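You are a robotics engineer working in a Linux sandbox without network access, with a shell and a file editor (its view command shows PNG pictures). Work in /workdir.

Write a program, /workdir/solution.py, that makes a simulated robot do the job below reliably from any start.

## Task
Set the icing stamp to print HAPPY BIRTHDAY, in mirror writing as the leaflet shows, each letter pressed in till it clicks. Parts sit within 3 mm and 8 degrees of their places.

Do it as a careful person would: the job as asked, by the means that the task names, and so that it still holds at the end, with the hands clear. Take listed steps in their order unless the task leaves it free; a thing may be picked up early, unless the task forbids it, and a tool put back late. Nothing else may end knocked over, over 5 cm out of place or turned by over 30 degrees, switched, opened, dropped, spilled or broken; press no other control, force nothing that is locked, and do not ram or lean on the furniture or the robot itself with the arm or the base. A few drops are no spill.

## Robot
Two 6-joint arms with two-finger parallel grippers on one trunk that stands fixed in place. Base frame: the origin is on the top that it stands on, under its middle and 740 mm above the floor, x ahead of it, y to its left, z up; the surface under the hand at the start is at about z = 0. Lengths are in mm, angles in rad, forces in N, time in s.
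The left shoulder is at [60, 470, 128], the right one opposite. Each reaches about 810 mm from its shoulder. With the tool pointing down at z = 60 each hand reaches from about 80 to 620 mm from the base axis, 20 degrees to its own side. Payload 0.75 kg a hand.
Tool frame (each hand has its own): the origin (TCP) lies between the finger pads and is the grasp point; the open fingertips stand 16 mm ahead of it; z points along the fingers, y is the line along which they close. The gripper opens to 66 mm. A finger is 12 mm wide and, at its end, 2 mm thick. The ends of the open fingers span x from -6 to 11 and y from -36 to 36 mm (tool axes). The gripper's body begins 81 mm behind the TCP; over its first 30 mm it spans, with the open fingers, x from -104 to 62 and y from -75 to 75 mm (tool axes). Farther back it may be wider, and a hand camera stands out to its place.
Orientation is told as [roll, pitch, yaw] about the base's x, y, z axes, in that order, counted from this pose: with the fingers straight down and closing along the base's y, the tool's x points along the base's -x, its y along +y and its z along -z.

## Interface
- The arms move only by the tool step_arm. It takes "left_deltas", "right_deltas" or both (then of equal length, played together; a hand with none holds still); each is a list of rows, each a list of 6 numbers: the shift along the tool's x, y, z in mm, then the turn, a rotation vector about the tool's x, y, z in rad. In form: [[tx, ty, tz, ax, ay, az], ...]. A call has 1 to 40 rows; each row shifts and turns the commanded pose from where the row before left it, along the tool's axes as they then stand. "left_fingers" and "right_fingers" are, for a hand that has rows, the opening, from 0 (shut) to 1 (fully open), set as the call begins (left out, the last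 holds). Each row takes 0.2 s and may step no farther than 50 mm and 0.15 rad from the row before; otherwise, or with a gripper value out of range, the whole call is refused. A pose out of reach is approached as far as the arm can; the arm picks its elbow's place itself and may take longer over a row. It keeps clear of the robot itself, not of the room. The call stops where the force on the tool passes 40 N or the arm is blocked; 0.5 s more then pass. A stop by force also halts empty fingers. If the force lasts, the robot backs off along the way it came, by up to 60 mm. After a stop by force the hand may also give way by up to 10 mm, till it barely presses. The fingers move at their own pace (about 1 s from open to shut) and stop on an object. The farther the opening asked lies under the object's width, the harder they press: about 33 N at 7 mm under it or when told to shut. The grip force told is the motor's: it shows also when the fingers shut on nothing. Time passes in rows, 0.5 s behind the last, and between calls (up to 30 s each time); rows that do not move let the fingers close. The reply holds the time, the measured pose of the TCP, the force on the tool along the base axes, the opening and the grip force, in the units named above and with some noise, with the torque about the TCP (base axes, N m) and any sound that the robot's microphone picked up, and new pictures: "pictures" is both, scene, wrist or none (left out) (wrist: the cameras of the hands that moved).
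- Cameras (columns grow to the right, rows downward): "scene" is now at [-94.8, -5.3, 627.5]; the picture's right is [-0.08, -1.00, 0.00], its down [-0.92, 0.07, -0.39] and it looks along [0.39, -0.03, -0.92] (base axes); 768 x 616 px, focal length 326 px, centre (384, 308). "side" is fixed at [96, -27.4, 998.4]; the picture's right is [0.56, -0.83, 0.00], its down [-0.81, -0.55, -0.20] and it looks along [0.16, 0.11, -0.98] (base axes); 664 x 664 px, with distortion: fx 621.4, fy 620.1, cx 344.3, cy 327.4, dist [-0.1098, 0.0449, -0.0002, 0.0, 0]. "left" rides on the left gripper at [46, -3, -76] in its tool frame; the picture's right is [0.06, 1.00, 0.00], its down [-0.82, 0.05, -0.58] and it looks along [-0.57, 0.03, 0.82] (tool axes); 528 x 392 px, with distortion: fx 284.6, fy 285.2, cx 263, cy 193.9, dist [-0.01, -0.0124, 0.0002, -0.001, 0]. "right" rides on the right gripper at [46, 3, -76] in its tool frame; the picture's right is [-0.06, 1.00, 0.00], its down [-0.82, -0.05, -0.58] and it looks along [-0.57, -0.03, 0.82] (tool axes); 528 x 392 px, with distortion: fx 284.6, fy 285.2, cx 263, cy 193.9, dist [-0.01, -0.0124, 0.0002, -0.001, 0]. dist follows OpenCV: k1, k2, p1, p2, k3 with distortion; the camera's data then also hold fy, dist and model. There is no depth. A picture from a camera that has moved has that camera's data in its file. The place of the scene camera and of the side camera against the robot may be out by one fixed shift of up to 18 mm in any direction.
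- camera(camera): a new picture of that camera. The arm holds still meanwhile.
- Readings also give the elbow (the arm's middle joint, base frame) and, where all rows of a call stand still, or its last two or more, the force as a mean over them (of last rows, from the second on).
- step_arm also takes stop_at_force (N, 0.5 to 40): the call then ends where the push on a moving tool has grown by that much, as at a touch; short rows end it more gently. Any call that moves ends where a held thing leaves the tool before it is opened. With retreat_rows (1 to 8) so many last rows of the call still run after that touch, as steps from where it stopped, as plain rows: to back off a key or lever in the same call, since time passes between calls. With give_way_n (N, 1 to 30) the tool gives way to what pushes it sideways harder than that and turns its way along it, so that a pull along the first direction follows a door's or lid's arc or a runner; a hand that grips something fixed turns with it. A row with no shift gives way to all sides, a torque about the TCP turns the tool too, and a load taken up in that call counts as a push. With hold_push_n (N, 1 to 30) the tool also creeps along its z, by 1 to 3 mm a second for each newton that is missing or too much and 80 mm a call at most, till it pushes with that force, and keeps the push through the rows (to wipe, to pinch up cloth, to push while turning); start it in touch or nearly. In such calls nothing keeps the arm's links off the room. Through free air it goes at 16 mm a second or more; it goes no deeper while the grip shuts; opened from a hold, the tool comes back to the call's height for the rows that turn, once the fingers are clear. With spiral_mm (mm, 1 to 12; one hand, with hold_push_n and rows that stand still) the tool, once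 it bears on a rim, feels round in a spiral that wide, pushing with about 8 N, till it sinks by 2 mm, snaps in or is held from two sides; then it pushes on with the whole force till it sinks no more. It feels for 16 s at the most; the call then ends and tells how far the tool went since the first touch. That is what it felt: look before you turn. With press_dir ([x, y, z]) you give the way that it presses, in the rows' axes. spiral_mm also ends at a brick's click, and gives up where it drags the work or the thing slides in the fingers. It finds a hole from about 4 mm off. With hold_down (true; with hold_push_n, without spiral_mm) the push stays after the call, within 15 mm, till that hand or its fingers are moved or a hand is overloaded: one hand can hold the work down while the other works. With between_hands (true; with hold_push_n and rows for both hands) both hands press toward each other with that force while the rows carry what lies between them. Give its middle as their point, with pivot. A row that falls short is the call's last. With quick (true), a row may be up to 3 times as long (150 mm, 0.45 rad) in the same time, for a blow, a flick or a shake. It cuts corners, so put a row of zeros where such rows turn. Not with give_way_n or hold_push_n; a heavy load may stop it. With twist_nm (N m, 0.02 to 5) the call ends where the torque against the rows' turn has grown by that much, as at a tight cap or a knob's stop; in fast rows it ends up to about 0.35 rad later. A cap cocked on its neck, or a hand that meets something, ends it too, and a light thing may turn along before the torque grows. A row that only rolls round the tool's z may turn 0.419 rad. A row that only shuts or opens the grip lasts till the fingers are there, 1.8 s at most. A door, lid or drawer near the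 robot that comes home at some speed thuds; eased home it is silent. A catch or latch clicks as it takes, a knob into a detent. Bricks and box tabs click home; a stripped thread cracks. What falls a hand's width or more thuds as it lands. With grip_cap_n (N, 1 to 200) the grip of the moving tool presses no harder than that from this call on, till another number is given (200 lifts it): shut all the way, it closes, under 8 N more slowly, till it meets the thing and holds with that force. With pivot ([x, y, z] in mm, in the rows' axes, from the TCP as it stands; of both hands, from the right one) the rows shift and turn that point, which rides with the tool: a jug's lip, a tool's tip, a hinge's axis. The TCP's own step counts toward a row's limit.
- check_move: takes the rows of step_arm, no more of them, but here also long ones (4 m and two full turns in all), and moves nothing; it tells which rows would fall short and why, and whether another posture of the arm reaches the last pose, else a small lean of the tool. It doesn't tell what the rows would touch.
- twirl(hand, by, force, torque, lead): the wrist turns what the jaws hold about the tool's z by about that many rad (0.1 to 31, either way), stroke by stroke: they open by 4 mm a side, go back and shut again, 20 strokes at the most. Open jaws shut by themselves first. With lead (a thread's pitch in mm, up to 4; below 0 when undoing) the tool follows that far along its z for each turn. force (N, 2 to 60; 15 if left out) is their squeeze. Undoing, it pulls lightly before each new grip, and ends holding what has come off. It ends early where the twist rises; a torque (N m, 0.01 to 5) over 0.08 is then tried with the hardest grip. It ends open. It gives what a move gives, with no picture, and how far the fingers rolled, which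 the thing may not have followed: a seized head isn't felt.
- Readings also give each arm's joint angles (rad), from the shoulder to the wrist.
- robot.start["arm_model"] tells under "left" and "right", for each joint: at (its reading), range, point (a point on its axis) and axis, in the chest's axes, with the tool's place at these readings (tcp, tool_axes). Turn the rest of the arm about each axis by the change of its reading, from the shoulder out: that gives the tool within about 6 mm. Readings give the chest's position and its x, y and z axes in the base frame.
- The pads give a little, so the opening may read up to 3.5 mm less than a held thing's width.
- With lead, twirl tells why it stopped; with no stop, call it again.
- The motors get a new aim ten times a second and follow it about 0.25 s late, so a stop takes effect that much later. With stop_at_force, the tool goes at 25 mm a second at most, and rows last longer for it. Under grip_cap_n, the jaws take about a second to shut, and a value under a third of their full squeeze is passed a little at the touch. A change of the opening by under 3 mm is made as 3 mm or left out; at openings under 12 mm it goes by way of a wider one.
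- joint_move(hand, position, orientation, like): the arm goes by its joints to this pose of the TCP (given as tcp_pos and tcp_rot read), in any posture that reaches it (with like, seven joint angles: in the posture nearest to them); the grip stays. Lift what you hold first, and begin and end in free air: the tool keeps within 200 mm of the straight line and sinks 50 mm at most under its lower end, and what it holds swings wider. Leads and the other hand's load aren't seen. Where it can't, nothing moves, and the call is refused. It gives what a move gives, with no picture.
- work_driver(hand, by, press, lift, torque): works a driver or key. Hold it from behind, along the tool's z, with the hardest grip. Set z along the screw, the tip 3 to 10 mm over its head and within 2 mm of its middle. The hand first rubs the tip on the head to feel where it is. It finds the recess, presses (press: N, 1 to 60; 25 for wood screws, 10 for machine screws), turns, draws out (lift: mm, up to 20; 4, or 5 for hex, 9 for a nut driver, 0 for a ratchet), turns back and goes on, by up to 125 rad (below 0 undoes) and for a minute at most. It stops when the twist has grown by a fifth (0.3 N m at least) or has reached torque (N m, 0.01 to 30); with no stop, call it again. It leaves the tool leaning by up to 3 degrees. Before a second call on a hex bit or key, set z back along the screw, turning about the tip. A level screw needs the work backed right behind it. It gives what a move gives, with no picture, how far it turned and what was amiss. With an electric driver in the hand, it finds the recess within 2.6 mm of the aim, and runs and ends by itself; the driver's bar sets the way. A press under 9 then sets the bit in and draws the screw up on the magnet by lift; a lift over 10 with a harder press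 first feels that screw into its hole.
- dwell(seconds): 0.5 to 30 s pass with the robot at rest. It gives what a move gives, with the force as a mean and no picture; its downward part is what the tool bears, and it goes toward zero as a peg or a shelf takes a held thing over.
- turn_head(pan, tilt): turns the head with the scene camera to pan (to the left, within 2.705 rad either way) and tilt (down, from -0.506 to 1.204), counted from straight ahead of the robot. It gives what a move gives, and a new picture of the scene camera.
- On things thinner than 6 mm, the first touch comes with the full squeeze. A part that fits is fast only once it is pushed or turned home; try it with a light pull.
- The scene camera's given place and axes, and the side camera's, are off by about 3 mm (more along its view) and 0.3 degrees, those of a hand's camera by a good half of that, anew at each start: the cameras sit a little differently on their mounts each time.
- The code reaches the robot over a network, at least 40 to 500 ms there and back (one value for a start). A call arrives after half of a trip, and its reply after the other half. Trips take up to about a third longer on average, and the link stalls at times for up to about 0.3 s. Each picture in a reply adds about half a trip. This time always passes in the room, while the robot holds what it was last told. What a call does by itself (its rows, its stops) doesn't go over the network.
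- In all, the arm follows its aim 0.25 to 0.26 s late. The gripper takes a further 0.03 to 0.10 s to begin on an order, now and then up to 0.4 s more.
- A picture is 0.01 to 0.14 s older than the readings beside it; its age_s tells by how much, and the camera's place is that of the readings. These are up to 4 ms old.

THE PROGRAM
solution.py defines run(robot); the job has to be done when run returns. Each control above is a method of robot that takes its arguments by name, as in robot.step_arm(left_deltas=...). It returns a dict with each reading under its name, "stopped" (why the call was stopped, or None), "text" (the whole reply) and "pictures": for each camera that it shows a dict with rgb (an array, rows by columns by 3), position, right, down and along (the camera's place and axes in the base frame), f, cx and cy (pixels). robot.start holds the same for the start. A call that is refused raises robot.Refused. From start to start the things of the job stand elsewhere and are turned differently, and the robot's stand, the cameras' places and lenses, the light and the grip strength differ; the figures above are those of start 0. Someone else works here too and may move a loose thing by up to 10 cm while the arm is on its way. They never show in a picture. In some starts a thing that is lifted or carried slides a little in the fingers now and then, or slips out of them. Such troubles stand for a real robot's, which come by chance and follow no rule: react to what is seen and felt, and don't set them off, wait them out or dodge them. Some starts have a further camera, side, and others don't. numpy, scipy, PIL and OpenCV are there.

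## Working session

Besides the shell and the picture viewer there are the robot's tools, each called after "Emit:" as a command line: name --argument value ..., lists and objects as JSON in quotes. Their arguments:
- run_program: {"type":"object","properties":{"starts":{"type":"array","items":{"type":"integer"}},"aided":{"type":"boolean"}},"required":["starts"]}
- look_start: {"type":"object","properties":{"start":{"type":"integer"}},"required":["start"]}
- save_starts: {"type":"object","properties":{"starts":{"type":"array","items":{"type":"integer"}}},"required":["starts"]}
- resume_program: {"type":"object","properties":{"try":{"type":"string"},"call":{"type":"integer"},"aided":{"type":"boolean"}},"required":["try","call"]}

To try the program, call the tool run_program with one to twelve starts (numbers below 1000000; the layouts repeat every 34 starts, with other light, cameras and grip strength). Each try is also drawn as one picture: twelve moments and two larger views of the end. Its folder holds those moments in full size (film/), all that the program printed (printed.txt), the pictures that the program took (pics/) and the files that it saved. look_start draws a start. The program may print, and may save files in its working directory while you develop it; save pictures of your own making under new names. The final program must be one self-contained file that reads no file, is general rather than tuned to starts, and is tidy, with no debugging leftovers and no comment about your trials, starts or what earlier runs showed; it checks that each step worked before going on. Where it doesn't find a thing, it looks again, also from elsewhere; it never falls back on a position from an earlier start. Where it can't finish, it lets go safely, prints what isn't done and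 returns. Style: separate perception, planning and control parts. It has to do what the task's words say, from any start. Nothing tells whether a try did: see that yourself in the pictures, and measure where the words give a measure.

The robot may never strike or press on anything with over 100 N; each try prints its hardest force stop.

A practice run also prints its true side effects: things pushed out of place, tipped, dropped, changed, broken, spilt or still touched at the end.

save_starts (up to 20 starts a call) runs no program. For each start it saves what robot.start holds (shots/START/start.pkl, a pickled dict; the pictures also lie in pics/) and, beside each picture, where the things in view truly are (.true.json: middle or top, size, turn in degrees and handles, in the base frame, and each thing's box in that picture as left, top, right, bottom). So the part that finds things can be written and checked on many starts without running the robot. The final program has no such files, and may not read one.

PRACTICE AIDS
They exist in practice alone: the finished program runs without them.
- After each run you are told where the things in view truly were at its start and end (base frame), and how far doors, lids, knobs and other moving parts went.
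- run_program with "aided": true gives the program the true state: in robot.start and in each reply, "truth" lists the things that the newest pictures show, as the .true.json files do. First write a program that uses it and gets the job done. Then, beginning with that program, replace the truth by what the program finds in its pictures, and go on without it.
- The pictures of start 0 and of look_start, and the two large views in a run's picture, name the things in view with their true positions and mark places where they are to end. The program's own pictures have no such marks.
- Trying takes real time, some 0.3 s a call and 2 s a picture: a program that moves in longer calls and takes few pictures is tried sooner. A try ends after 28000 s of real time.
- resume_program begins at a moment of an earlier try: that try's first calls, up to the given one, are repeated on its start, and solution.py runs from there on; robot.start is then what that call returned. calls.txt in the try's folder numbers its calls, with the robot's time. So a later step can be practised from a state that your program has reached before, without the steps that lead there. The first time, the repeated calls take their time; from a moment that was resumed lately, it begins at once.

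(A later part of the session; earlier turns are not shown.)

```bash
cd /workdir; cat src/c_calib.py src/d_plan.py
```

```text
# ---- The arms' own errors ---------------------------------------------------
class Calibration:
    """Where an arm's camera sits and the constant errors of its joint readings, learnt from pictures of the stamp."""
    JOINT_SPREAD = np.array([1.0, 0.7, 1.0, 3.0, 2.0, 4.0]) * DEG
    PICTURE_SPREAD = np.array([0.7 * DEG, 0.7 * DEG, 0.25 * DEG, 0.5, 0.5, 0.7])

    def __init__(self, linkage, stated_mount, shots=()):
        self.linkage, self.shots = linkage, shots
        self.mount = find_mount([picture for picture, _ in shots], stated_mount) if shots else stated_mount
        self.offsets = np.zeros(6)
        self.sights = []

    def tool(self, angles):
        return self.linkage.tool(angles + self.offsets)

    def view(self, picture, angles):
        return View(picture, self.tool(angles) @ self.mount)

    def sight(self, stamp):
        """Finds the stamp in each shot, as seen from the tool."""
        self.sights = []
        for picture, angles in self.shots:
            fit = fit_stamp_roughly_seen(self.view(picture, angles), stamp)
            if fit is not None:
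                seen = inverse(self.tool(angles)) @ fit.pose @ frame(origin=RIM * Z)
                covariance = fit.covariance + np.diag(self.PICTURE_SPREAD ** 2)
                self.sights.append((angles, seen, np.linalg.inv(np.linalg.cholesky(covariance))))

    def misses(self, offsets, stamp):
        """How far some offsets and a pose of the stamp are from what is known, in standard deviations."""
        rims = stamp @ frame(origin=RIM * Z)
        misses = [weight @ difference(self.linkage.tool(angles + offsets) @ seen, rims) for angles, seen, weight in self.sights]
        return np.concatenate([*misses, offsets / self.JOINT_SPREAD])


def solve_calibrations(calibrations, stamp):
    """Sets the arms' offsets so that all their sights agree; gives the stamp's pose, or None if they do not."""
    def placed(change):
        return frame(rot_z(change[2]) @ stamp[:3, :3], stamp[:3, 3] + [*change[:2], 0])

    def residuals(unknown):
        misses = [each.misses(offsets, placed(unknown)) for each, offsets in zip(calibrations, unknown[3:].reshape(-1, 6))]
        return np.concatenate([*misses, unknown[:3] / [9, 9, 0.4 * DEG]])

    unknown = np.zeros(3 + 6 * len(calibrations))
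    for _ in range(2):
        for each in calibrations:
            each.sight(placed(unknown))
        scales = [3, 3] + [0.01] * (len(unknown) - 2)
        unknown = least_squares(residuals, unknown, loss="soft_l1", f_scale=2, x_scale=scales).x
        for each, offsets in zip(calibrations, unknown[3:].reshape(-1, 6)):
            each.offsets = offsets
    seen = all(2 * len(each.sights) >= len(each.shots) for each in calibrations)
    return placed(unknown) if seen and np.percentile(abs(residuals(unknown)), 80) < 3 else None


# =============================================================================
# Planning
# =============================================================================
@dataclass
class Solid:
    """A box, or a cylinder about its z."""
    pose: np.ndarray
    half: tuple
    round: bool = False


def pillar(x, y, radius, height):
    return Solid(frame(origin=(x, y, 0)), (radius, radius, height), True)


def leaflet_solid(pose, margin):
    """A leaflet with the wedge that it leans on."""
    middle = pose @ frame(rot_y(LEAFLET_LEAN)) @ frame(origin=(65, 0, LEAFLET_LENGTH / 2))
    return Solid(middle, np.array([65, LEAFLET_HALF_WIDTH, LEAFLET_LENGTH / 2]) + margin)


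def bench_solids(neighbour, margin):
    """The two walls and the other kit, which keep their places against that kit's leaflet."""
    boxes = [((295, 0), (100, 1500, 1200)), ((0, 1157), (1200, 100, 1200)),
             ((-160, 0), (150, 235, 28)), ((-160, 0), (55, 55, 225))]
    return [leaflet_solid(neighbour, margin),
            *(Solid(frame(origin=neighbour[:3, 3] + [*middle, 0]), np.add(half, margin)) for middle, half in boxes)]


ROBOT_SOLIDS = [pillar(0, 0, 44, 22), Solid(frame(rot_y(-12 * DEG)), (30, 30, 700), True),
                *(pillar(60, y, radius, height) for y in (-470, 470) for radius, height in ((112, 25), (85, 190)))]
# Before the first look, the hands keep out of all space in which something tall may stand.
UNSEEN_SOLIDS = [Solid(frame(origin=(300, 698, 0)), (900, 100, 1200)), Solid(frame(origin=(340, -440, 0)), (100, 100, 225)),
                 *(leaflet_solid(frame(origin=(420, y, 0)), 5) for y in (-440, -100, 220))]


class Room:
    """What the hand has to keep clear of."""

    def __init__(self, solids):
        self.axes = np.array([solid.pose[:3, :3] for solid in solids])
        self.middles = np.array([solid.pose[:3, 3] for solid in solids])
        self.halves = np.array([solid.half for solid in solids], float)
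        self.round = np.array([solid.round for solid in solids])

    def distances(self, points):
        local = abs((points[None] - self.middles[:, None]) @ self.axes)
        local[self.round, :, 0] = np.hypot(local[self.round, :, 0], local[self.round, :, 1])
        local[self.round, :, 1] = 0
        excess = local - self.halves[:, None]
        return (np.linalg.norm(np.maximum(excess, 0), axis=2) + np.minimum(excess.max(2), 0)).min(0)


def hand_at(tip, yaw, tilt=0.0):
    """The tool pose with the fingers' ends at a point, the camera opposite `yaw` and lowered by `tilt`."""
    rotation = rot_z(yaw) @ rot_y(-tilt) @ TOOL_DOWN
    return frame(rotation, np.asarray(tip, float) - rotation @ TIP)


def backed(pose, length):
    """A tool pose drawn back from its work, halfway between straight up and along the fingers."""
    return shifted(pose, length * unit(Z - pose[:3, 2]))


def line(start, end, shift=30.0, turn=0.1):
    """Evenly spaced poses after `start`, up to `end`."""
    change = difference(end, start)
    count = int(np.ceil(max(np.linalg.norm(change[:3]) / turn, np.linalg.norm(change[3:]) / shift, 1)))
    return [frame(from_rotvec(change[:3] * part) @ start[:3, :3], start[:3, 3] + change[3:] * part)
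            for part in np.arange(1, count + 1) / count]


class Planner:
    """Clearances and paths for one arm."""
    FINGER_MARGIN, BODY_MARGIN, LINK_RADIUS, CRANK_RADIUS, LOAD_RADIUS = 3.0, 7.0, 52.0, 62.0, 17.0
    TRAVEL_HEIGHTS = (70.0, 100.0, 150.0, 220.0, 320.0, 45.0)
    TRAVEL_MARGIN = 8.0
    TRAVEL_SLACK = 0.07

    def __init__(self, linkage):
        self.linkage = linkage
        self.parking = hand_at((290, 440, 320), -0.1) if linkage.shoulder[1] > 0 else hand_at((290, -420, 320), 0.2)
        self.shapes = {}

    def link_clearance(self, pose, room, slack=0.0):
        """The room to spare round the arm's links; below zero they are too close or the pose is out of reach."""
        if not self.linkage.reaches(pose, slack):
            return -np.inf
        angles = self.linkage.solve(pose)
        elbow, wrist, _ = self.linkage.chain(angles)
        links = [*np.linspace(elbow, wrist, 6), *apply(pose, np.outer([-130, -165, -230], Z))]
        gaps = room.distances(np.array([*links, self.linkage.crank(angles)]))
        return float(min(gaps[:-1].min() - self.LINK_RADIUS, gaps[-1] - self.CRANK_RADIUS))

    def clearance(self, pose, opening, room, laden=False, slack=0.0):
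        """The room to spare round the whole arm, with the hand and what it holds."""
        spare = self.link_clearance(pose, room, slack)
        if spare == -np.inf:
            return spare
        if round(opening) not in self.shapes:
            self.shapes[round(opening)] = hand_points(round(opening))
        fingers, body = (apply(pose, points) for points in self.shapes[round(opening)])
        gaps = room.distances(np.vstack([fingers, body, apply(pose, TIP)]))
        return float(min(spare, gaps[:len(fingers)].min() - self.FINGER_MARGIN,
                         min(gaps[len(fingers):-1].min(), body[:, 2].min()) - self.BODY_MARGIN,
                         gaps[-1] - self.LOAD_RADIUS if laden else np.inf))

    def raised(self, pose, height):
        return self.linkage.drawn_in(shifted(pose, max(height - apply(pose, TIP)[2], 0) * Z))

    def swing(self, start, end):
        """Poses in which the joints turn evenly while the fingertips keep to an even arc."""
        first, last = self.linkage.solve(start), self.linkage.solve(end)
        axis = self.linkage.shoulder * [1, 1, 0]
        tips = [apply(pose, TIP) - axis for pose in (start, end)]
        polar = np.array([[heading(tip), np.hypot(*tip[:2]), tip[2]] for tip in tips])
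        arc = np.linalg.norm((polar[1] - polar[0]) * [polar[:, 1].max(), 1, 1])
        count = int(np.ceil(max(arc / 28, np.linalg.norm(last - first) / 0.11, 1)))
        path = []
        for part in np.arange(1, count + 1) / count:
            rotation = self.linkage.tool(first + (last - first) * part)[:3, :3]
            azimuth, radius, height = polar[0] + (polar[1] - polar[0]) * part
            tip = axis + [radius * np.cos(azimuth), radius * np.sin(azimuth), height]
            path.append(self.linkage.drawn_in(frame(rotation, tip - rotation @ TIP)))
        return path

    def routes(self, start, goal, opening, room, laden):
        """Clear paths: direct ones, then some by way of the parking pose."""
        yield from islice(self.hops(start, goal, opening, room, laden), 6)
        legs = (self.hops(a, b, opening, room, laden) for a, b in ((start, self.parking), (self.parking, goal)))
        yield from (out + back for out, back in islice(zip(*legs), 4))

    def hops(self, start, goal, opening, room, laden):
        """Paths that rise, swing over and come down on the goal; the low ones first, the tight ones last."""
        tight = []
        for height in self.TRAVEL_HEIGHTS:
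            first, last = self.raised(start, height), self.raised(goal, height)
            rise, descent = line(start, first), line(last, goal)
            if min(self.link_clearance(pose, room, self.TRAVEL_SLACK) for pose in rise[1:] + descent) < -5:
                continue
            for swing in self.swings(first, last):
                spare = self.TRAVEL_MARGIN
                for pose in swing:
                    if spare > -1:
                        spare = min(spare, self.clearance(pose, opening, room, laden, self.TRAVEL_SLACK))
                if spare == self.TRAVEL_MARGIN:
                    yield rise + swing + descent
                elif spare > -1:
                    tight.append((spare, rise + swing + descent))
        yield from (path for _, path in sorted(tight, key=lambda option: -option[0]))

    def swings(self, start, end):
        """The direct swing, then some in which the hand turns upright at an easy reach."""
        yield self.swing(start, end)
        ends = np.array([self.linkage.solve(start), self.linkage.solve(end)])
        height = max(apply(start, TIP)[2], apply(end, TIP)[2])
        inward = -np.sign(self.linkage.shoulder[1])
        for azimuth in (inward * np.clip(inward * ends[:, 0].mean(), 0.35, 1.1), inward * 0.8):
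            tip = self.linkage.shoulder * [1, 1, 0] + rot_z(azimuth) @ [330, 0, height]
            stops = [start, *(hand_at(tip, azimuth - np.clip(roll, -2.8, 2.8)) for roll in ends[:, 5]), end]
            yield [pose for a, b in zip(stops, stops[1:]) for pose in self.swing(a, b)]


@dataclass(eq=False)
class Tile:
    """What is known of a loose tile: first its spot, after a close look its pose, then its letter.

    `level` is the height of what it lies on: the table, or the stamp if it has fallen there.
    """
    spot: np.ndarray
    level: float = 0.0
    pose: np.ndarray = None
    letter: str = None
    viewpoints: list = field(default_factory=list)
    moves: int = 0
    setbacks: int = 0

    def forget(self):
        self.pose = self.letter = None

    def put(self, pose):
        self.pose, self.spot = pose, pose[:2, 3].copy()

    def in_turn(self, options):
        """Options, starting further down the list the more often this tile has given trouble."""
        first = self.setbacks // 2 % max(len(options), 1)
        return options[first:] + options[:first]

    @property
    def rise(self):
        """How far over its middle the tile has to be held, where it has sunk between the stamp's rims."""
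        return max(self.level + 7 - self.pose[2, 3], 0)

    @property
    def solid(self):
        if self.pose is None:
            return pillar(*self.spot, 18, self.level + 23)
        return Solid(self.pose @ frame(origin=LETTER_HEIGHT / 2 * Z), TILE_HALF + 1 + LETTER_HEIGHT / 2 * Z)


@dataclass
class Workplace:
    """What is known of the table; `doubt` is how far the furniture may be from where it is thought."""
    stamp: np.ndarray = None
    leaflet: np.ndarray = None
    neighbour: np.ndarray = None
    doubt: float = 20.0
    tiles: list = field(default_factory=list)
    seated: list = field(default_factory=list)
    blanks: list = field(default_factory=list)

    def furniture(self):
        if self.neighbour is None:
            return ROBOT_SOLIDS + UNSEEN_SOLIDS
        return [*ROBOT_SOLIDS, leaflet_solid(self.leaflet, self.doubt), *bench_solids(self.neighbour, self.doubt)]

    def room(self, without=None):
        solids = self.furniture() + [tile.solid for tile in self.tiles if tile is not without]
        if self.stamp is not None:
            solids.append(Solid(self.stamp, (*STAMP_HALF, RIM)))
            solids += [Solid(self.stamp @ socket_pose(index), TILE_HALF + LETTER_HEIGHT * Z) for index in self.seated]
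        return Room(solids)

    def note_tiles(self, view, close=False):
        """Adds the white spots that are no part of something known; in a close view they must look like tiles."""
        furniture = Room(self.furniture())
        known = [apply(self.stamp, corners((*-STAMP_HALF, 0), (*STAMP_HALF, RIM)))]
        known += [apply(self.stamp @ socket_pose(index), corners(*tile_box(3))) for index in self.seated]
        known += [apply(pose, leaflet_corners(4)) for pose in (self.leaflet, self.neighbour)]
        for spot in find_tile_spots(view.without(*known)):
            point = np.r_[spot, 14.0]
            way = unit(view.pose[:3, 3] - point)
            gaps = furniture.distances(point + way * np.arange(0, 200, 4.0)[:, None])
            if way[2] > 0.55 and gaps[0] > 7 and gaps.min() > -6 and self.is_new(spot):
                middle = confirmed_spot(view, spot) if close else spot
                if middle is not None and self.is_new(middle):
                    self.tiles.append(Tile(middle))

    def suspect_stamp(self):
        """Notes that a tile may lie on the stamp."""
        if not any(tile.level for tile in self.tiles):
            self.tiles.append(Tile(self.stamp[:2, 3], RIM))

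    def is_new(self, spot):
        return all(np.linalg.norm(spot - other) > 16 for other in self.blanks + [tile.spot for tile in self.tiles])

    def twin_of(self, tile):
        """Another entry for the same tile, if there is one."""
        return next((other for other in self.tiles if other is not tile and np.linalg.norm(other.spot - tile.spot) < 13), None)

    def candidate(self, letter):
        """The tile to work on for a letter: one that bears it, or else the handiest of those not yet read."""
        def rank(tile):
            way = np.linalg.norm(tile.spot - self.stamp[:2, 3])
            return tile.setbacks // 3, -tile.level, not tile.letter, tile.pose is None, way

        return min((tile for tile in self.tiles if tile.letter in (letter, None) and tile.setbacks < 9), key=rank, default=None)


@dataclass
class Grip:
    """A way to take a tile: the arm, the tool's pose in the tile's frame and the opening beforehand."""
    side: str
    hold: np.ndarray
    opening: float
    spare: float

    @property
    def is_square(self):
        return abs(self.hold[:3, 1]).max() > 0.99

    def fits(self, width):
        """Whether fingers shut to this width hold the tile; in a skew hold it may swing square."""
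        expected = grip_width(self.hold)
        return (expected if self.is_square else 2 * TILE_HALF.min()) - 3.5 < width < expected + 1.5


@dataclass
class Move:
    """A grip, and the pose in which the tile is let go."""
    grip: Grip
    place: np.ndarray


def grip_width(hold):
    return 2 * float(abs(hold[:3, 1]) @ (TILE_HALF + LETTER_HEIGHT / 2 * Z))


def hold_toward(pose, toward, tilt, rise=0.0):
    return inverse(pose) @ hand_at(pose[:3, 3] + rise * Z, heading(toward), tilt)


def facings(pose):
    """The ways in which a hand can face for its fingers to close along a level axis of a tile."""
    return [sign * np.cross(axis, Z) for axis in pose[:3, :3].T if abs(axis[2]) < 0.6 for sign in (1, -1)]


class Tactics:
    """Chooses where to look from, how to take a tile and where to put it.

    A lying tile is taken with the hand leaning over its letter and set down with the hand leaning
    the other way, which stands it up. Where there is no room for that, it is first put elsewhere.
    `can_reach(side, pose, room, play)` has the last word on each pose at which a tile is taken or left.
    """
    HOVER = 30.0
    TAKE_TILT, LEAVE_TILT = 45 * DEG, -37 * DEG
    SETTING_RISE = 2.5
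    AMPLE = 6.0

    def __init__(self, planners, workplace, can_reach):
        self.planners, self.workplace, self.can_reach = planners, workplace, can_reach

    # ---- Looking
    def stamp_viewpoints(self, side, count):
        """Poses from which the stamp is seen, as unlike as can be, the most upright one first."""
        planner, room = self.planners[side], self.workplace.room()
        centre = apply(self.workplace.stamp, RIM * Z)
        azimuth = heading(centre - planner.linkage.shoulder)
        poses = []
        leans = [np.zeros(3)] + [rot_z(azimuth + way * DEG) @ Y * -angle * DEG
                                 for way in (0, 40, -40, 90, -90, 180) for angle in (25, 42)]
        for lean, yaw in product(leans, np.arange(-150, 151, 50) * DEG):
            rotation = from_rotvec(lean) @ rot_z(azimuth + yaw) @ TOOL_DOWN
            if (rotation @ [-0.33, 0, 0.94])[2] > -0.68:
                continue
            options = (frame(rotation, centre - rotation @ [20 - 0.33 * far, 0, far]) for far in (100, 140, 190, 250, 320))
            poses += islice((pose for pose in options if apply(pose, TIP)[2] > 90
                             and planner.clearance(pose, FULL_OPENING, room) > 30), 1)
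        if not poses:
            return []
        angles = np.array([planner.linkage.solve(pose) for pose in poses])
        chosen = [int(np.argmin([distance(pose, self.workplace.stamp) / 100 + 3 * pose[2, 2] for pose in poses]))]
        while len(chosen) < min(count, len(poses)):
            unlike = np.linalg.norm((angles[:, None] - angles[chosen]) * [3, 3, 3, 2, 2, 0.7], axis=2).min(1)
            chosen.append(int(unlike.argmax()))
        return [poses[index] for index in chosen[:1] + sorted(chosen[1:], key=lambda index: angles[index, 5])]

    def viewpoints(self, spot, used=(), level=0.0, away=58.0, lean=-8 * DEG):
        """Arms and poses for a look at a spot, first those tilted by about `lean` and unlike the `used` poses."""
        room, options = self.workplace.room(), []
        for side, planner in self.planners.items():
            azimuth = heading(spot - planner.linkage.shoulder[:2])
            for yaw, tilt in product(np.arange(-135, 136, 45) * DEG, np.array([0, -15, -30, -42, 15, 30]) * DEG):
                pose = backed(hand_at((*spot, level + 12), azimuth + yaw, tilt), away)
                alike = max([pose[:3, 0] @ other[:3, 0] + 1 for other in used], default=0)
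                options.append((abs(tilt - lean) + 0.05 * abs(yaw) + 0.7 * alike + 0.6 * (side == "right"), side, pose))
        for _, side, pose in sorted(options, key=lambda option: option[0]):
            if self.planners[side].clearance(pose, USUAL_OPENING, room) > Planner.TRAVEL_MARGIN:
                yield side, pose

    def sweep(self):
        """Spots over which the hands' cameras see round the stamp and then over the whole table."""
        round_stamp = apply(self.workplace.stamp, [[0, 70, 0], [0, -70, 0], [125, 0, 0], [-125, 0, 0]])
        back = self.workplace.leaflet[0, 3]
        table = [(x, y) for y in (-130, 70, 280, 490) for x in (100, 230, back - 150, back - 40, back + 60)]
        return np.vstack([round_stamp[:, :2], table])

    # ---- Gripping
    def spare(self, side, tool, opening, room):
        """The room to spare at a tool pose and over it; little is left where the arm cannot rise to travel."""
        planner, hover = self.planners[side], backed(tool, self.HOVER)
        spare = planner.clearance(tool, opening, room)
        if spare < 0:
            return spare
        aloft = planner.link_clearance(planner.raised(hover, planner.TRAVEL_HEIGHTS[0]), room, planner.TRAVEL_SLACK)
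        return min(spare, planner.clearance(hover, opening, room), max(aloft, 0.5))

    def grips(self, side, pose, holds, room):
        """Those of the holds, each given with a cost, for which there is room; the best first."""
        options = []
        for hold, cost in holds:
            for gap, extra in ((14, 0), (9, 2)):
                opening = grip_width(hold) + gap
                spare = self.spare(side, pose @ hold, opening, room)
                if spare > 0:
                    options.append((cost + extra - min(spare, self.AMPLE), Grip(side, hold, opening, spare - extra)))
                if spare > self.AMPLE or spare == -np.inf:
                    break
        return [grip for _, grip in sorted(options, key=lambda option: option[0])]

    def turning_holds(self, pose):
        """Holds from which a quarter turn brings the letter nearer to the top."""
        sides = facings(pose) if pose[2, 2] < -0.8 else [] if is_upright(pose) else [-pose[:3, 2]]
        return [(hold_toward(pose, toward, self.TAKE_TILT), 0) for toward in sides]

    def shifting_holds(self, tile):
        """Holds by which a tile is moved as it lies."""
        holds = [(hold_toward(tile.pose, toward, tilt * DEG, tile.rise), abs(tilt) / 20)
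                 for toward in facings(tile.pose) for tilt in (0, 12, -12, 24, -24, 36, -36, 45)]
        return [(hold, cost + 2 * abs(hold[2, 1]) + 60 * (1 - abs(hold[:3, 1]).max())) for hold, cost in holds]

    def skew_holds(self, tile):
        """Holds across a tile's corners, good only for getting it out of a tight place."""
        options = product(facings(tile.pose), (15, -15, 30, -30, 45), (0, 15, -15, 30, -30, 45, -45))
        return [(hold_toward(tile.pose, rot_z(skew * DEG) @ toward, tilt * DEG, tile.rise), abs(tilt) / 20 + abs(skew) / 8)
                for toward, skew, tilt in options]

    def setting_holds(self, index):
        """Holds on an upright tile with which the left hand fits over a socket."""
        room, holds = self.workplace.room(), []
        for toward, tilt in product((X, -X), (0, 12, -12, 24, -24)):
            hold = hold_toward(frame(), toward, tilt * DEG, self.SETTING_RISE + abs(tilt) / 20)
            tool = self.workplace.stamp @ socket_pose(index, 12) @ hold
            spare = self.spare("left", tool, grip_width(hold) + 10, room)
            if spare > 0:
                holds.append((hold, abs(tilt) / 3 + (toward[0] < 0) - min(spare, self.AMPLE)))
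        return holds

    def setting_grip(self, tile, index):
        """The grip with which a tile goes straight into its socket, or None."""
        if not is_upright(tile.pose):
            return None
        holds, room = self.setting_holds(index), self.workplace.room(tile)
        seat = self.workplace.stamp @ socket_pose(index)
        for pose in [tile.pose, tile.pose @ HALF_TURN][:1 + (tile.letter in REVERSIBLE)]:
            for grip in tile.in_turn(self.grips("left", pose, holds, room)):
                if all(self.can_reach("left", end @ grip.hold, room, 4) for end in (pose, seat)):
                    tile.put(pose)
                    return grip
        return None

    # ---- Putting down
    def free_spots(self, tile, room):
        """Spots in easy reach of the left arm with room round them; near the tile, unless it has been moved often."""
        spots = ground_grid(np.arange(100.0, 520, 18), np.arange(-90.0, 410, 18), 10).reshape(-1, 3)
        reach = np.linalg.norm((spots - self.planners["left"].linkage.shoulder)[:, :2], axis=1)
        gaps, ways = room.distances(spots), np.linalg.norm(spots[:, :2] - tile.spot, axis=1)
        from_mast = np.linalg.norm(spots, axis=1)
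        cost = (abs(ways - 30 * np.clip(tile.moves - 1, 0, 5)) + 2 * np.maximum(abs(reach - 400) - 90, 0)
                + np.maximum(220 - from_mast, 0) - 3 * gaps.clip(0, 55))
        free = (gaps > 32) & (reach > 240) & (reach < 570) & (from_mast > 140)
        return [spots[index, :2] for index in np.argsort(cost) if free[index]]

    def prospect(self, pose, room, index):
        """The grip with which the left hand will take a tile next, or None; an unread tile may face either way."""
        if not is_upright(pose):
            choices = [self.turning_holds(pose)]
        elif index is not None:
            choices = [self.setting_holds(index)]
        else:
            choices = [[(hold_toward(frame(), toward, 0), 0)] for toward in (X, -X)]
        best = [max(self.grips("left", pose, holds, room), key=lambda grip: grip.spare, default=None) for holds in choices]
        return min(best, key=lambda grip: grip.spare) if all(best) else None

    def placing(self, tile, grip, turn, index):
        """A move that puts a gripped tile where it is handy, after the hand's tilt has changed by `turn`."""
        room = self.workplace.room(tile)
        tool = tile.pose @ grip.hold
        rotation = from_rotvec(-turn * tool[:3, 1]) @ tile.pose[:3, :3]
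        height = abs(rotation[2]) @ TILE_HALF + LETTER_HEIGHT * (rotation[2, 2] < -0.8) + (5.0 if tile.level else 0.7)
        shoulder = self.planners[grip.side].linkage.shoulder[:2]
        spots = [spot for spot in self.free_spots(tile, room) if np.linalg.norm(spot - shoulder) < 690]
        most, best = 0, None
        for (count, spot), yaw in product(enumerate(spots), (0, 30, -30, 60, -60, 90, -90, 120, -120, 150, -150, 180)):
            if most > self.AMPLE + 2 - count / 10 and best:
                break
            place = frame(rot_z(yaw * DEG) @ rotation, (*spot, height))
            spare = self.spare(grip.side, place @ grip.hold, grip.opening, room)
            onward = self.prospect(levelled(place), room, index) if spare > most else None
            if (onward and onward.spare > most and self.can_reach(grip.side, place @ grip.hold, room, 7)
                    and self.can_reach("left", levelled(place) @ onward.hold, room, 7)):
                most, best = min(spare, onward.spare), Move(grip, place)
        return best

    def move(self, tile, index=None):
        """The next move that brings a tile nearer to standing ready for its socket (if known), or None."""
        room = self.workplace.room(tile)
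        turning = ([] if tile.level else self.turning_holds(tile.pose), self.LEAVE_TILT - self.TAKE_TILT)
        shifting, skew = (self.shifting_holds(tile), 0.0), (self.skew_holds(tile), 0.0)
        ways = tile.in_turn([*product(self.planners, (turning, shifting)), *product(self.planners, [skew])])
        for roomy, (side, (holds, turn)) in product((True, False), ways):
            grips = [grip for grip in self.grips(side, tile.pose, holds, room) if (grip.spare > 2) == roomy]
            reachable = (grip for grip in tile.in_turn(grips) if self.can_reach(side, tile.pose @ grip.hold, room, 4))
            for grip in islice(reachable, 3):
                move = self.placing(tile, grip, turn, index)
                if move is not None:
                    return move
        return None
```

```bash
cd /workdir; cat src/f_arm.py
```

```text
# =============================================================================
# Control
# =============================================================================
class Setback(Exception):
    """A step did not go as planned."""


class NoPath(Setback):
    """An arm was not moved, for want of a clear path."""


def rows_through(poses):
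    """The steps from each pose to the next, as the robot takes them."""
    steps = [inverse(a) @ b for a, b in zip(poses, poses[1:])]
    return [[float(value) for value in (*step[:3, 3], *to_rotvec(step[:3, :3]))] for step in steps]


class Arm:
    """Moves one arm to true poses, making up for the errors of its readings and the friction of its joints."""
    FRICTION = np.array([5.5, 8.0, 6.0, 2.0, 1.5, 5.0]) * 1e-3
    SMALLEST_TURN = np.array([1.0, 1.0, 1.5, 7.0, 7.0, 7.0]) * 1e-3
    MOST_SAG = 0.06

    def __init__(self, robot, side):
        self.robot, self.side = robot, side
        self.linkage = Linkage(side)
        self.planner = Planner(self.linkage)
        self.opening = FULL_OPENING
        self.clicks = self.stops = 0
        self.read(robot.start)
        self.command = self.reading
        self.sag, self.friction = np.zeros(6), self.FRICTION.copy()
        self.stated_mount = inverse(self.reading) @ stated_camera_pose(robot.start["pictures"][side])
        self.calibration = Calibration(self.linkage, self.stated_mount)
        self.trail = line(self.linkage.drawn_in(shifted(self.reading, 120 * Z)), self.reading, 15.0)

    # ---- Readings
    def read(self, reply):
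        rotation = Rotation.from_euler("xyz", reply[f"{self.side}_tcp_rot"]).as_matrix() @ TOOL_DOWN
        self.reading = frame(rotation, reply[f"{self.side}_tcp_pos"])
        self.angles = self.linkage.solve(self.reading)
        self.width = float(reply[f"{self.side}_width"])
        self.force = np.array(reply[f"{self.side}_contact_force"], float)
        self.clicks += any(line.startswith("heard") and ("snap" in line or "click" in line)
                           for line in reply.get("text", "").splitlines())
        self.reply = reply

    @property
    def laden(self):
        return self.opening == 0 and self.width > 10

    @property
    def pose(self):
        return self.calibration.tool(self.angles)

    @property
    def lag(self):
        """How far each joint's command lies ahead of the joint."""
        return self.linkage.solve(self.command) - self.angles

    def look(self):
        self.send([self.command], pictures="wrist")
        return self.calibration.view(self.reply["pictures"][self.side], self.angles)

    # ---- Commands
    def send(self, commands, **options):
        """Plays commanded poses; the pictures come with the last call."""
        poses = [self.command]
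        for command in commands:
            poses += line(poses[-1], command, 48.0, 0.145)
        rows = rows_through(poses)
        pictures = {"pictures": options.pop("pictures")} if "pictures" in options else {}
        options[f"{self.side}_fingers"] = self.opening / FULL_OPENING
        for first in range(0, len(rows), 40):
            options[f"{self.side}_deltas"] = rows[first:first + 40]
            self.read(self.robot.step_arm(**options, **(pictures if first + 40 >= len(rows) else {})))
            self.command = poses[min(first + 40, len(rows))]
            if self.reply["stopped"]:
                self.command, self.stops = self.reading, self.stops + 1
                raise Setback(f"the {self.side} arm was stopped: {self.reply['stopped']}")
            if re.search("out of reach|short by", self.reply["text"]):
                self.command = self.linkage.tool(self.angles + self.sag)
                raise Setback(f"the {self.side} arm fell short")

    def aim(self, pose):
        """The joint readings at which the tool truly has a pose."""
        return self.linkage.solve(pose) - self.calibration.offsets

    def commands_for(self, path):
        return [self.linkage.tool(self.aim(pose) + self.sag) for pose in path]

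    def travel(self, path):
        """Runs along a path, to within the play of the joints."""
        self.send(self.commands_for(path + path[-1:]))
        if unlikeness(self.pose, path[-1]) > 45:
            raise Setback(f"the {self.side} arm has not arrived")
        self.sag = np.clip(self.sag, self.lag - self.friction, self.lag + self.friction).clip(-self.MOST_SAG, self.MOST_SAG)

    def fine_aim(self, goal):
        """Like `aim`, but wrist joints that are nearly right stay, and the large joints make up for them."""
        aim = self.aim(goal)
        aim[3:] = np.where(abs(aim - self.angles) > self.SMALLEST_TURN, aim, self.angles)[3:]
        tip = apply(self.calibration.tool(aim), TIP)
        effects = [(apply(self.calibration.tool(aim + turn), TIP) - tip) / 1e-4 for turn in 1e-4 * np.eye(6)[:3]]
        aim[:3] += np.linalg.solve(np.transpose(effects), apply(goal, TIP) - tip)
        return aim

    def advance(self, goal, boost=0.0, **options):
        """A short move in which each joint's command leads it by its sag and friction."""
        before, lag, aim = self.angles, self.lag, self.fine_aim(goal)
        ways = np.sign(aim - before) * (abs(aim - before) > self.SMALLEST_TURN)
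        lead = self.sag + ways * (self.friction + boost)
        count = len(line(self.pose, goal, 7.0, 0.04))
        commands = [self.linkage.tool(np.where(ways != 0, angles + lead, before + lag))
                    for angles in np.linspace(before, aim, count + 1)[1:]]
        self.send(commands + commands[-1:], **options)
        return ways, (self.angles - before) * ways > 1e-3

    def settle(self, goal, shift=1.0, turn=DEG, tries=6):
        """Moves to a nearby pose in free air and corrects till it is there, learning how the joints lag."""
        boost = np.zeros(6)
        for count in range(tries):
            miss = difference(self.pose @ frame(origin=TIP), goal @ frame(origin=TIP))
            if np.linalg.norm(miss[3:] * [1, 1, 0.6]) < shift and np.linalg.norm(miss[:3]) < turn:
                break
            ways, moved = self.advance(goal, boost)
            surprise = (self.lag - self.sag - ways * self.friction) * moved
            self.sag = np.clip(self.sag + surprise * (0.4 if count else 0.7), -self.MOST_SAG, self.MOST_SAG)
            self.friction = np.clip(self.friction + 0.15 * bool(count) * ways * surprise, 0, 2.5 * self.FRICTION)
            boost = (boost + 2e-3) * ((ways != 0) & ~moved)
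        if unlikeness(self.pose, goal) > 12:
            raise Setback(f"the {self.side} arm has not arrived")

    def press(self, point, force):
        """Pushes straight down with a point of the tool for a moment, then eases off."""
        start = self.linkage.solve(self.command)
        pushing = self.angles + self.sag + self.linkage.give(self.angles, point, -force * Z)
        self.send([self.linkage.tool(start + part * (pushing - start)) for part in (0.3, 0.6, 0.8, 1, 1, 1)])
        self.send([self.linkage.tool(start + part * (pushing - start)) for part in (0.5, 0, 0)])

    def rise(self, height):
        self.travel(line(self.pose, self.linkage.drawn_in(shifted(self.pose, height * Z)), 12.0))

    def set_fingers(self, opening):
        self.opening = opening
        self.send([self.command] * 5)

    # ---- Longer ways
    def first_shortfall(self, path):
        """The first pose of a path that the robot would not reach, for a joint's end or its own body; or None."""
        try:
            reply = self.robot.check_move(**{f"{self.side}_deltas": rows_through([self.command, *self.commands_for(path)])})
        except self.robot.Refused:
            return 0
        short = re.search(r"fall short: row (\d+)", reply["text"])
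        return short and int(short[1]) - 1

    def way_to(self, goal, room, onward=()):
        """A clear path to a pose that the robot would follow, and on through `onward`; or None."""
        for path in self.planner.routes(self.pose, goal, self.opening, room, self.laden):
            marks = path[::-(1 + len(path) // (40 - len(onward)))][::-1]
            short = self.first_shortfall([*marks, *onward])
            if short is None:
                return path
            if short >= len(marks) - 1:
                break
        return None

    def go(self, goal, room):
        path = self.way_to(goal, room)
        if path is None:
            raise NoPath(f"the {self.side} arm has no clear path")
        try:
            self.travel(path)
        finally:
            passed = path[:1 + np.argmin([unlikeness(pose, self.pose) for pose in path])]
            self.trail = (self.trail + passed)[-48:]

    def withdraw(self, room):
        """Goes to the parking pose, after retracing its way as far as it takes to find a path."""
        while self.trail:
            with suppress(NoPath):
                return self.go(self.planner.parking, room)
            self.trail, back = self.trail[:-4], self.trail[:-5:-1]
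            self.travel(back)
        return self.go(self.planner.parking, room)
```

```bash
cd /workdir; cat src/g_job.py; cat dev_tail.py; cp -r src src_v4
```

```text
class Job:
    """The job from start to end; each step checks its outcome and raises Setback if it is amiss."""
    GAZES = ((0.4, 1.05), (0.0, 1.0), (0.8, 1.05), (0.4, 0.8))
    DEPTH = RIM - FLOOR
    PRESSES = ((24.0, 6.0), (31.0, 4.0))
    MOST_SETBACKS, MOST_STOPS = 60, 8

    def __init__(self, robot):
        self.robot = robot
        self.arms = {side: Arm(robot, side) for side in ("left", "right")}
        self.workplace = Workplace()
        self.tactics = Tactics({side: arm.planner for side, arm in self.arms.items()}, self.workplace, self.can_reach)
        self.scene_shift = np.zeros(3)
        self.ready = False
        self.parked = set()
        self.current = self.held = None
        self.searches = 0
        self.faults = {}

    # ---- The arms take turns
    def park(self, side):
        if side not in self.parked:
            self.arms[side].withdraw(self.workplace.room())
            self.parked.add(side)

    def use(self, side):
        """An arm, with the other one out of its way."""
        self.park("right" if side == "left" else "left")
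        self.parked.discard(side)
        return self.arms[side]

    def can_reach(self, side, pose, room, play):
        """Whether an arm can come down on a pose, with some play round it."""
        self.park("right" if side == "left" else "left")
        onward = [shifted(pose, play * way) for way in (X, Y, -X, -Y, -Z)]
        return self.arms[side].way_to(backed(pose, Tactics.HOVER), room, onward) is not None

    def look_from(self, viewpoints):
        """The arm and its view from the first of some viewpoints that can be reached, or None."""
        for side, pose in islice(viewpoints, 16):
            with suppress(NoPath):
                arm = self.use(side)
                arm.go(pose, self.workplace.room())
                return arm, arm.look()
        return None

    # ---- Getting ready
    def glances(self, gazes):
        """Views of the table from the head, past the parked arms."""
        for side in ("right", "left"):
            self.park(side)
        for pan, tilt in gazes:
            picture = self.robot.turn_head(pan=pan, tilt=tilt)["pictures"]["scene"]
            yield View(picture, shifted(stated_camera_pose(picture), self.scene_shift))

    def overview(self):
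        """A view from the head and the stamp's pose in it; the leaflet's size tells the camera's true height."""
        for view in self.glances(self.GAZES):
            leaflet = find_leaflet(view, (-20, 340), 12)
            if leaflet is not None:
                self.scene_shift[2] -= leaflet[2, 3]
                view.pose = shifted(view.pose, -leaflet[2, 3] * Z)
                self.workplace.leaflet = laid_flat(leaflet)
            stamp = find_stamp(view, self.workplace.seated)
            if stamp is not None and self.workplace.leaflet is not None:
                return view, stamp
        raise Setback("the stamp and its leaflet are not to be seen")

    def find_neighbour(self):
        for view in self.glances(((-0.2, 1.0), (0.1, 1.0), (-0.6, 0.9))):
            leaflet = find_leaflet(view, (-560, -340), 0.5)
            if leaflet is not None:
                return laid_flat(leaflet)
        raise Setback("the other kit's leaflet is not to be seen")

    def study_stamp(self, side, count):
        """Gathers a hand's pictures of the stamp for its calibration."""
        arm, shots = self.arms[side], []
        arm.set_fingers(FULL_OPENING)
        for pose in self.tactics.stamp_viewpoints(side, count):
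            if look := self.look_from([(side, pose)]):
                shots.append((look[1].picture, arm.angles))
        arm.set_fingers(USUAL_OPENING)
        return Calibration(arm.linkage, arm.stated_mount, shots)

    def prepare(self):
        """Ties both arms and the scene camera to the stamp, which has to lie still meanwhile."""
        workplace = self.workplace
        before = workplace.stamp = self.overview()[1]
        workplace.neighbour = self.find_neighbour()
        calibrations = {"left": self.study_stamp("left", 10), "right": self.study_stamp("right", 6)}
        view, after = self.overview()
        if not self.same_place(before, after, 2):
            raise Setback("the stamp has been moved")
        stamp = solve_calibrations(list(calibrations.values()), after)
        if stamp is None:
            raise Setback("the hands' pictures of the stamp do not agree")
        for side, calibration in calibrations.items():
            self.arms[side].calibration = calibration
        shift = stamp[:3, 3] - after[:3, 3]
        self.scene_shift += shift
        view.pose = shifted(view.pose, shift)
        workplace.leaflet, workplace.neighbour = shifted(workplace.leaflet, shift), shifted(workplace.neighbour, shift)
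        workplace.stamp, workplace.doubt, self.ready = stamp, 2.0, True
        workplace.note_tiles(view)

    @staticmethod
    def same_place(stamp, other, play):
        return abs(difference(stamp, other) * [0, 0, STAMP_HALF[0], 1, 1, 0]).max() < play

    # ---- Looking for things
    def survey(self):
        """Catches up with whatever has been moved."""
        view, stamp = self.overview()
        if not self.same_place(stamp, self.workplace.stamp, 4):
            self.workplace.stamp = stamp
        self.workplace.note_tiles(view)

    def search(self):
        """Looks for further tiles, each time in another way; gives False once all ways are used up."""
        self.searches += 1
        if self.searches == 1:
            self.survey()
        elif self.searches == 2:
            self.workplace.blanks.clear()
            self.workplace.suspect_stamp()
            for view in self.glances(self.GAZES):
                self.workplace.note_tiles(view)
        elif self.searches == 3:
            for spot in self.tactics.sweep():
                if look := self.look_from(self.tactics.viewpoints(spot, away=150.0)):
                    self.workplace.note_tiles(look[1], close=True)
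        elif self.searches == 4:
            self.workplace.tiles = [Tile(tile.spot, tile.level) for tile in self.workplace.tiles]
        return self.searches <= 4

    def looks_at(self, tile, **stance):
        """Up to four close views of a tile, each from another side."""
        for _ in range(4):
            look = self.look_from(self.tactics.viewpoints(tile.spot, tile.viewpoints[-3:], tile.level, **stance))
            if look is None:
                return
            tile.viewpoints.append(look[0].pose)
            yield look[1]

    def inspect_stamp(self, tile):
        """Finds the pose of a tile that may have fallen on the stamp; strikes it off if there is none."""
        stamp, seated, views = self.workplace.stamp, self.workplace.seated, []
        for view in self.looks_at(tile, away=85.0, lean=18 * DEG):
            seen = fit_stamp_nearby(view, stamp, seated)
            if seen is not None:
                views.append(View(view.picture, stamp @ inverse(seen) @ view.pose))
        if not views:
            raise Setback("the stamp is not where it was")
        pose = find_fallen_tile(views, stamp, seated)
        return self.workplace.tiles.remove(tile) if pose is None else tile.put(pose)

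    def inspect(self, tile):
        """Finds a tile's pose and the side of its letter; reads the letter if it is on top."""
        body, evidence = None, np.zeros(4)
        for count, view in enumerate(self.looks_at(tile), 1):
            fit = find_resting_tile(view, tile.spot) if body is None else fit_tile(view, body, RESTING, 8)
            if fit is None and body is None and count == 2:
                break
            if fit is None:
                continue
            body, tile.spot = fit.pose, fit.pose[:2, 3]
            if self.workplace.twin_of(tile):
                return self.workplace.tiles.remove(tile)
            evidence += letter_evidence(view, letter_sides(body))
            second, first = np.sort(evidence)[-2:]
            if count == 4 or (first > second + 3 and (first > 1 or count == 3)):
                pose = letter_sides(body)[evidence.argmax()]
                if not is_upright(pose):
                    return tile.put(levelled(pose))
                if self.read(tile, view, pose):
                    return None
        if body is None:
            self.workplace.tiles.remove(tile)
            self.workplace.blanks.append(tile.spot)
        raise Setback(f"no tile is to be made out at {tile.spot.round()}")

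    @staticmethod
    def read(tile, view, pose):
        reading = read_letter(view, pose)
        if reading is not None:
            tile.letter = reading[0]
            tile.put(levelled(reading[1]))
        return reading is not None

    # ---- Handling tiles
    def take(self, tile, grip):
        """Takes a tile and lifts it clear."""
        arm = self.use(grip.side)
        arm.opening = grip.opening
        arm.go(backed(tile.pose @ grip.hold, Tactics.HOVER), self.workplace.room())
        fit = fit_tile(arm.look(), tile.pose, RESTING, 12)
        if fit is None:
            raise Setback("a tile is not where it was")
        tile.put(fit.pose if tile.level else levelled(fit.pose))
        goal = shifted(tile.pose, np.clip(fit.pose[2, 3] - tile.pose[2, 3], -2.5, 2.5) * Z) @ grip.hold
        arm.settle(backed(goal, 20), 1.5)
        arm.settle(goal, 1.5, tries=2)
        arm.set_fingers(0)
        if not (12 < arm.width < 2 * (MOUTH[0] + WALL) if tile.level else grip.fits(arm.width)):
            arm.set_fingers(grip.opening)
            raise Setback("the fingers have not closed on the tile alone")
        self.held = tile, grip
        arm.travel(line(arm.pose, backed(goal, Tactics.HOVER)))
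        if tile.level and fit_stamp_nearby(arm.look(), self.workplace.stamp, self.workplace.seated) is None:
            arm.travel(line(arm.pose, backed(goal, 3)))
            arm.set_fingers(grip.opening)
            raise Setback("the stamp has come along with a tile")
        return arm

    def put_down(self, place):
        tile, grip = self.held
        arm, goal = self.use(grip.side), place @ grip.hold
        arm.go(backed(goal, Tactics.HOVER), self.workplace.room(tile))
        arm.settle(backed(goal, 18), 2.0, tries=3)
        arm.settle(goal, 2.0, tries=1)
        if not arm.laden:
            raise Setback("a tile has slipped from the fingers")
        arm.set_fingers(grip.opening)
        self.held = None
        tile.put(levelled(place))
        if tile.level or not grip.is_square:
            tile.forget()
        tile.level = 0.0
        arm.travel(line(arm.pose, backed(goal, Tactics.HOVER)))

    def carry(self, tile, move):
        """Takes a tile and puts it down as planned; if that stands it up, reads its letter."""
        arm = self.take(tile, move.grip)
        self.put_down(move.place)
        if tile.pose is not None and is_upright(tile.pose):
            view = arm.look()
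            fit = fit_tile(view, tile.pose, RESTING, 8)
            if fit is None or not self.read(tile, view, fit.pose):
                tile.forget()

    def fetch(self, index):
        """A tile that stands ready for a socket and the grip for it, or None if no tile is left to try."""
        while tile := self.workplace.candidate(TEXT[index]):
            self.current = tile
            if tile.pose is None:
                (self.inspect_stamp if tile.level else self.inspect)(tile)
                continue
            grip = self.tactics.setting_grip(tile, index) if tile.letter else None
            if grip is not None:
                return tile, grip
            move = self.tactics.move(tile, index if tile.letter else None)
            tile.moves += 1
            if move is None:
                tile.setbacks += 3
            else:
                tile.setbacks += tile.moves > 4
                self.carry(tile, move)
        self.current = None
        return None

    # ---- Setting tiles
    def sight_stamp(self, view):
        stamp = fit_stamp_nearby(view, self.workplace.stamp, self.workplace.seated)
        if stamp is None:
            raise Setback("the stamp is not where it was")
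        self.workplace.stamp = laid_flat(stamp)
        return stamp

    def sight_socket(self, arm, hold, index):
        """One look that tells how the tile sits in the fingers and where the stamp is."""
        view = arm.look()
        tile = fit_tile(view, arm.pose @ inverse(hold), [1.5 * DEG, 6 * DEG, 1.5 * DEG, 3, 0.5, 2], 4, arm.pose[:3, :3])
        if tile is None:
            raise Setback("the tile is not to be seen in the fingers")
        if shows_other_letter(view, tile.pose, TEXT[index]):
            raise Setback("the tile in the fingers is not the right one, or not the right way round")
        return inverse(tile.pose) @ arm.pose, self.sight_stamp(view.without(apply(tile.pose, corners(*tile_box(1.5)))))

    def line_up(self, arm, hold, index):
        """Brings the held tile just over its socket; returns its hold and the tool's pose once it is seated."""
        for lift, play, tries in ((self.DEPTH + 8, 1.5, 6), (self.DEPTH + 3, 0.7, 8)):
            hold, stamp = self.sight_socket(arm, hold, index)
            if apply(hold, TIP)[2] + TILE_HALF[2] < self.DEPTH + 1 or hold[2, 2] > -0.8:
                raise Setback("the tile has slid too far in the fingers")
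            arm.settle(stamp @ socket_pose(index, lift) @ hold, play, tries=tries)
        return hold, stamp @ socket_pose(index) @ hold

    def push_home(self, arm, hold, seat):
        """Lowers a lined-up tile and presses it; tells whether it clicked."""
        clicks = arm.clicks
        with suppress(Setback):
            for lift in (self.DEPTH + 0.5, self.DEPTH - 2, 0):
                arm.advance(shifted(seat, lift * Z))
            for force, most in self.PRESSES:
                if arm.clicks == clicks and arm.pose[2, 3] - seat[2, 3] < most:
                    arm.press(apply(inverse(hold), -TILE_HALF * Z), force)
        return arm.clicks > clicks

    def insert(self, tile, grip, index):
        workplace, hold = self.workplace, grip.hold
        arm = self.take(tile, grip)
        arm.go(workplace.stamp @ socket_pose(index, self.DEPTH + 26) @ hold, workplace.room(tile))
        for _ in range(5):
            hold, seat = self.line_up(arm, hold, index)
            if self.push_home(arm, hold, seat):
                break
            arm.rise(25)
        else:
            raise Setback("the tile does not go into its socket")
        self.current = self.held = None
        workplace.tiles.remove(tile)
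        workplace.seated.append(index)
        arm.set_fingers(USUAL_OPENING)
        arm.rise(35)
        view = arm.look()
        if shows_other_letter(view, self.sight_stamp(view) @ socket_pose(index), TEXT[index]):
            self.faults[index] = "does not read right"

    def set_letter(self, index):
        while (fetched := self.fetch(index)) is None:
            if not self.search():
                self.faults[index] = "has no tile that could be found and taken"
                return
        self.insert(*fetched, index)
        self.searches = 0

    # ---- The whole job
    def let_go(self):
        """Puts a tile that is still in the fingers on a free spot."""
        if self.held is None:
            return
        tile, grip = self.held
        arm = self.arms[grip.side]
        arm.set_fingers(0)
        if arm.laden:
            move = self.tactics.placing(tile, grip, 0.0, None)
            self.put_down(shifted(tile.pose, Z) if move is None else move.place)
        else:
            arm.set_fingers(USUAL_OPENING)
            self.workplace.suspect_stamp()
        self.held = None

    def recover(self):
        """After a setback: looks the table over, frees the hands and doubts the tile that was being handled."""
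        tile = self.current
        self.survey()
        self.let_go()
        if tile is not None:
            tile.setbacks += 1
            tile.forget()
        self.current = None

    def carry_on(self):
        if self.ready:
            self.recover()
        else:
            self.prepare()
        for index in range(len(TEXT)):
            if index not in self.workplace.seated and index not in self.faults:
                self.set_letter(index)

    def attempt(self, step, *arguments):
        """Runs a step and tells whether it went through."""
        try:
            step(*arguments)
        except (Setback, self.robot.Refused, ValueError, cv2.error) as trouble:
            print(f"Setback: {trouble}.")
            return False
        return True

    def work(self):
        for _ in range(self.MOST_SETBACKS):
            if self.attempt(self.carry_on) or sum(arm.stops for arm in self.arms.values()) >= self.MOST_STOPS:
                break
        for _ in range(3):
            self.attempt(self.let_go)
        for side in ("right", "left"):
            self.attempt(self.park, side)
        self.report()

    def report(self):
        faults = {index: "is not set" for index in range(len(TEXT)) if index not in self.workplace.seated} | self.faults
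        for index in sorted(faults):
            print(f"Not done: letter {index + 1}, {TEXT[index]}, {faults[index]}.")
        if not faults:
            print("Done: every letter of HAPPY BIRTHDAY has clicked into its socket.")


def run(robot):
    Job(robot).work()
import pickle, sys, functools, traceback
np.set_printoptions(linewidth=200,suppress=True,precision=1)
LOG=[];CALLS=[0];TRACE=open('trace.txt','w')
def say(*a): print(f'[{CALLS[0]}]',*a,file=TRACE,flush=True)
class Spy:
    def __init__(s,robot): s._r=robot;s.start=robot.start;s.Refused=robot.Refused
    def __getattr__(s,name):
        f=getattr(s._r,name)
        def g(**k):
            CALLS[0]+=1;r=f(**k)
            extra=[l for l in r['text'].split('\n') if l and not l.startswith(('time','left_','right_','left joints allow','right joints allow','chest','head','truth','every row'))]
            if r['stopped'] or extra: say('   reply',name,r['stopped'],[e[:200] for e in extra if not e.startswith('stopped')])
            return r
        return g
def wrap_(owner,name,show):
    f=owner[name] if isinstance(owner,dict) else getattr(owner,name)
    @functools.wraps(f)
    def g(*a,**k):
        r=f(*a,**k);show(r,*a,**k);return r
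    if isinstance(owner,dict): owner[name]=g
    else: setattr(owner,name,g)
def _look(r,arm):
    p={k:v for k,v in arm.reply['pictures'][arm.side].items() if k!='rgb'}
    LOG.append(dict(call=CALLS[0],side=arm.side,pic=p,pose=arm.pose,mount=arm.calibration.mount,angles=arm.angles,where=sys._getframe(2+(sys._getframe(2).f_code.co_name=='look_from')).f_code.co_name,fits=[],seated=list(JOB[0].workplace.seated),stamp=JOB[0].workplace.stamp,truth=arm.reply.get('truth')))
wrap_(Arm,'look',_look)
def _fit(kind):
    def show(r,view,guess,*a,**k):
        c=sys._getframe(2).f_code.co_name
        if c in('find_resting_tile','find_fallen_tile','<listcomp>','fit_stamp_roughly_seen','find_stamp'): return
        if LOG: LOG[-1]['fits'].append((kind,guess,r and r.pose))
        d='' if r is None else difference(r.pose,guess)*[57.3,57.3,57.3,1,1,1] if np.shape(guess)==(4,4) else r.pose[:3,3]-[*guess[:2],0]
        say('  ',c,kind,r and (r.matched,r.expected),d)
    return show
wrap_(globals(),'fit_tile',_fit('tile'));wrap_(globals(),'find_resting_tile',_fit('rest'));wrap_(globals(),'find_fallen_tile',lambda r,*a:(LOG[-1]['fits'].append(('fallen',np.zeros(2),r)),say('   fallen',r is not None and (r[:3,3],r[2,:3]))));wrap_(globals(),'fit_stamp',_fit('stamp'))
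wrap_(globals(),'read_letter',lambda r,*a:say('   read',r and r[0]))
wrap_(globals(),'letter_evidence',lambda r,*a:say('   evidence',r))
wrap_(Tactics,'move',lambda r,s,t,*a:say('move',t.spot,t.letter,r and (r.grip.side,round(r.grip.spare,1),'U' if is_upright(r.place) else 's',r.place[:2,3])))
wrap_(Job,'can_reach',lambda r,s,side,p,*a:r or say('   cannot reach',side,apply(p,TIP)))
wrap_(Job,'fetch',lambda r,s,i:say('SET',i,TEXT[i],r and r[0].spot))
wrap_(globals(),'solve_calibrations',lambda r,cs,st:say('calibrated',r is not None and r[:2,3],[(len(c.sights),c.offsets/DEG) for c in cs]))
wrap_(Workplace,'note_tiles',lambda r,s,*a,**k:say('spots',len(s.tiles),[t.spot.round().astype(int).tolist()+['up']*bool(t.level) for t in s.tiles if t.pose is None],s.leaflet[:2,3],s.neighbour[:2,3],'stamp',s.stamp[:2,3]))
_settle=Arm.settle
def settle_(self,goal,*a,**k):
    c=CALLS[0];_settle(self,goal,*a,**k);m=difference(self.pose@frame(origin=TIP),goal@frame(origin=TIP))
    say('     settle',a,CALLS[0]-c,m*[57.3,57.3,57.3,1,1,1])
Arm.settle=settle_
JOB=[]
wrap_(Job,'__init__',lambda r,s,*a:JOB.append(s))

_print=print
def print(*a,**k):
    if 'file' not in k:
        say('PRINT',*a);PRINTS.append(a)
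        if sys.exc_info()[0] and not isinstance(sys.exc_info()[1],Setback): say(traceback.format_exc())
        if len(PRINTS)>6: return
    _print(*a,**k)
PRINTS=[]
SIGHT=[]
wrap_(Job,'sight_socket',lambda r,s,arm,hold,i:(SIGHT.append((r,i)),say('     hold',difference(r[0],JOB[0].held[1].hold)*[57.3,57.3,57.3,1,1,1])))
def state(tag,arm):
    (hold,stamp),index=SIGHT[-1]
    P=inverse(stamp@socket_pose(index))@arm.pose@inverse(hold);b=apply(P,[0,0,-10])
    say('  ',tag,'bottom',b+[0,0,10],to_rotvec(P[:3,:3])/DEG,'force',arm.force,'w',arm.width)
def _send(r,arm,*a,**k):
    f=sys._getframe(2)
    if f.f_code.co_name=='press' or f.f_code.co_name=='advance' and f.f_back.f_code.co_name=='push_home': state(f.f_code.co_name,arm)
wrap_(Arm,'send',_send)
wrap_(Job,'sight_stamp',lambda r,s,*a:say('     stamp at',r[:3,3],round(heading(r[:3,0])/DEG,1)))
_run=run
def run(robot):
    try: _run(Spy(robot))
    finally:
        pickle.dump(LOG,open('log.pkl','wb'))
        _print('seated',len(JOB[0].workplace.seated),'prints',len(PRINTS))
```

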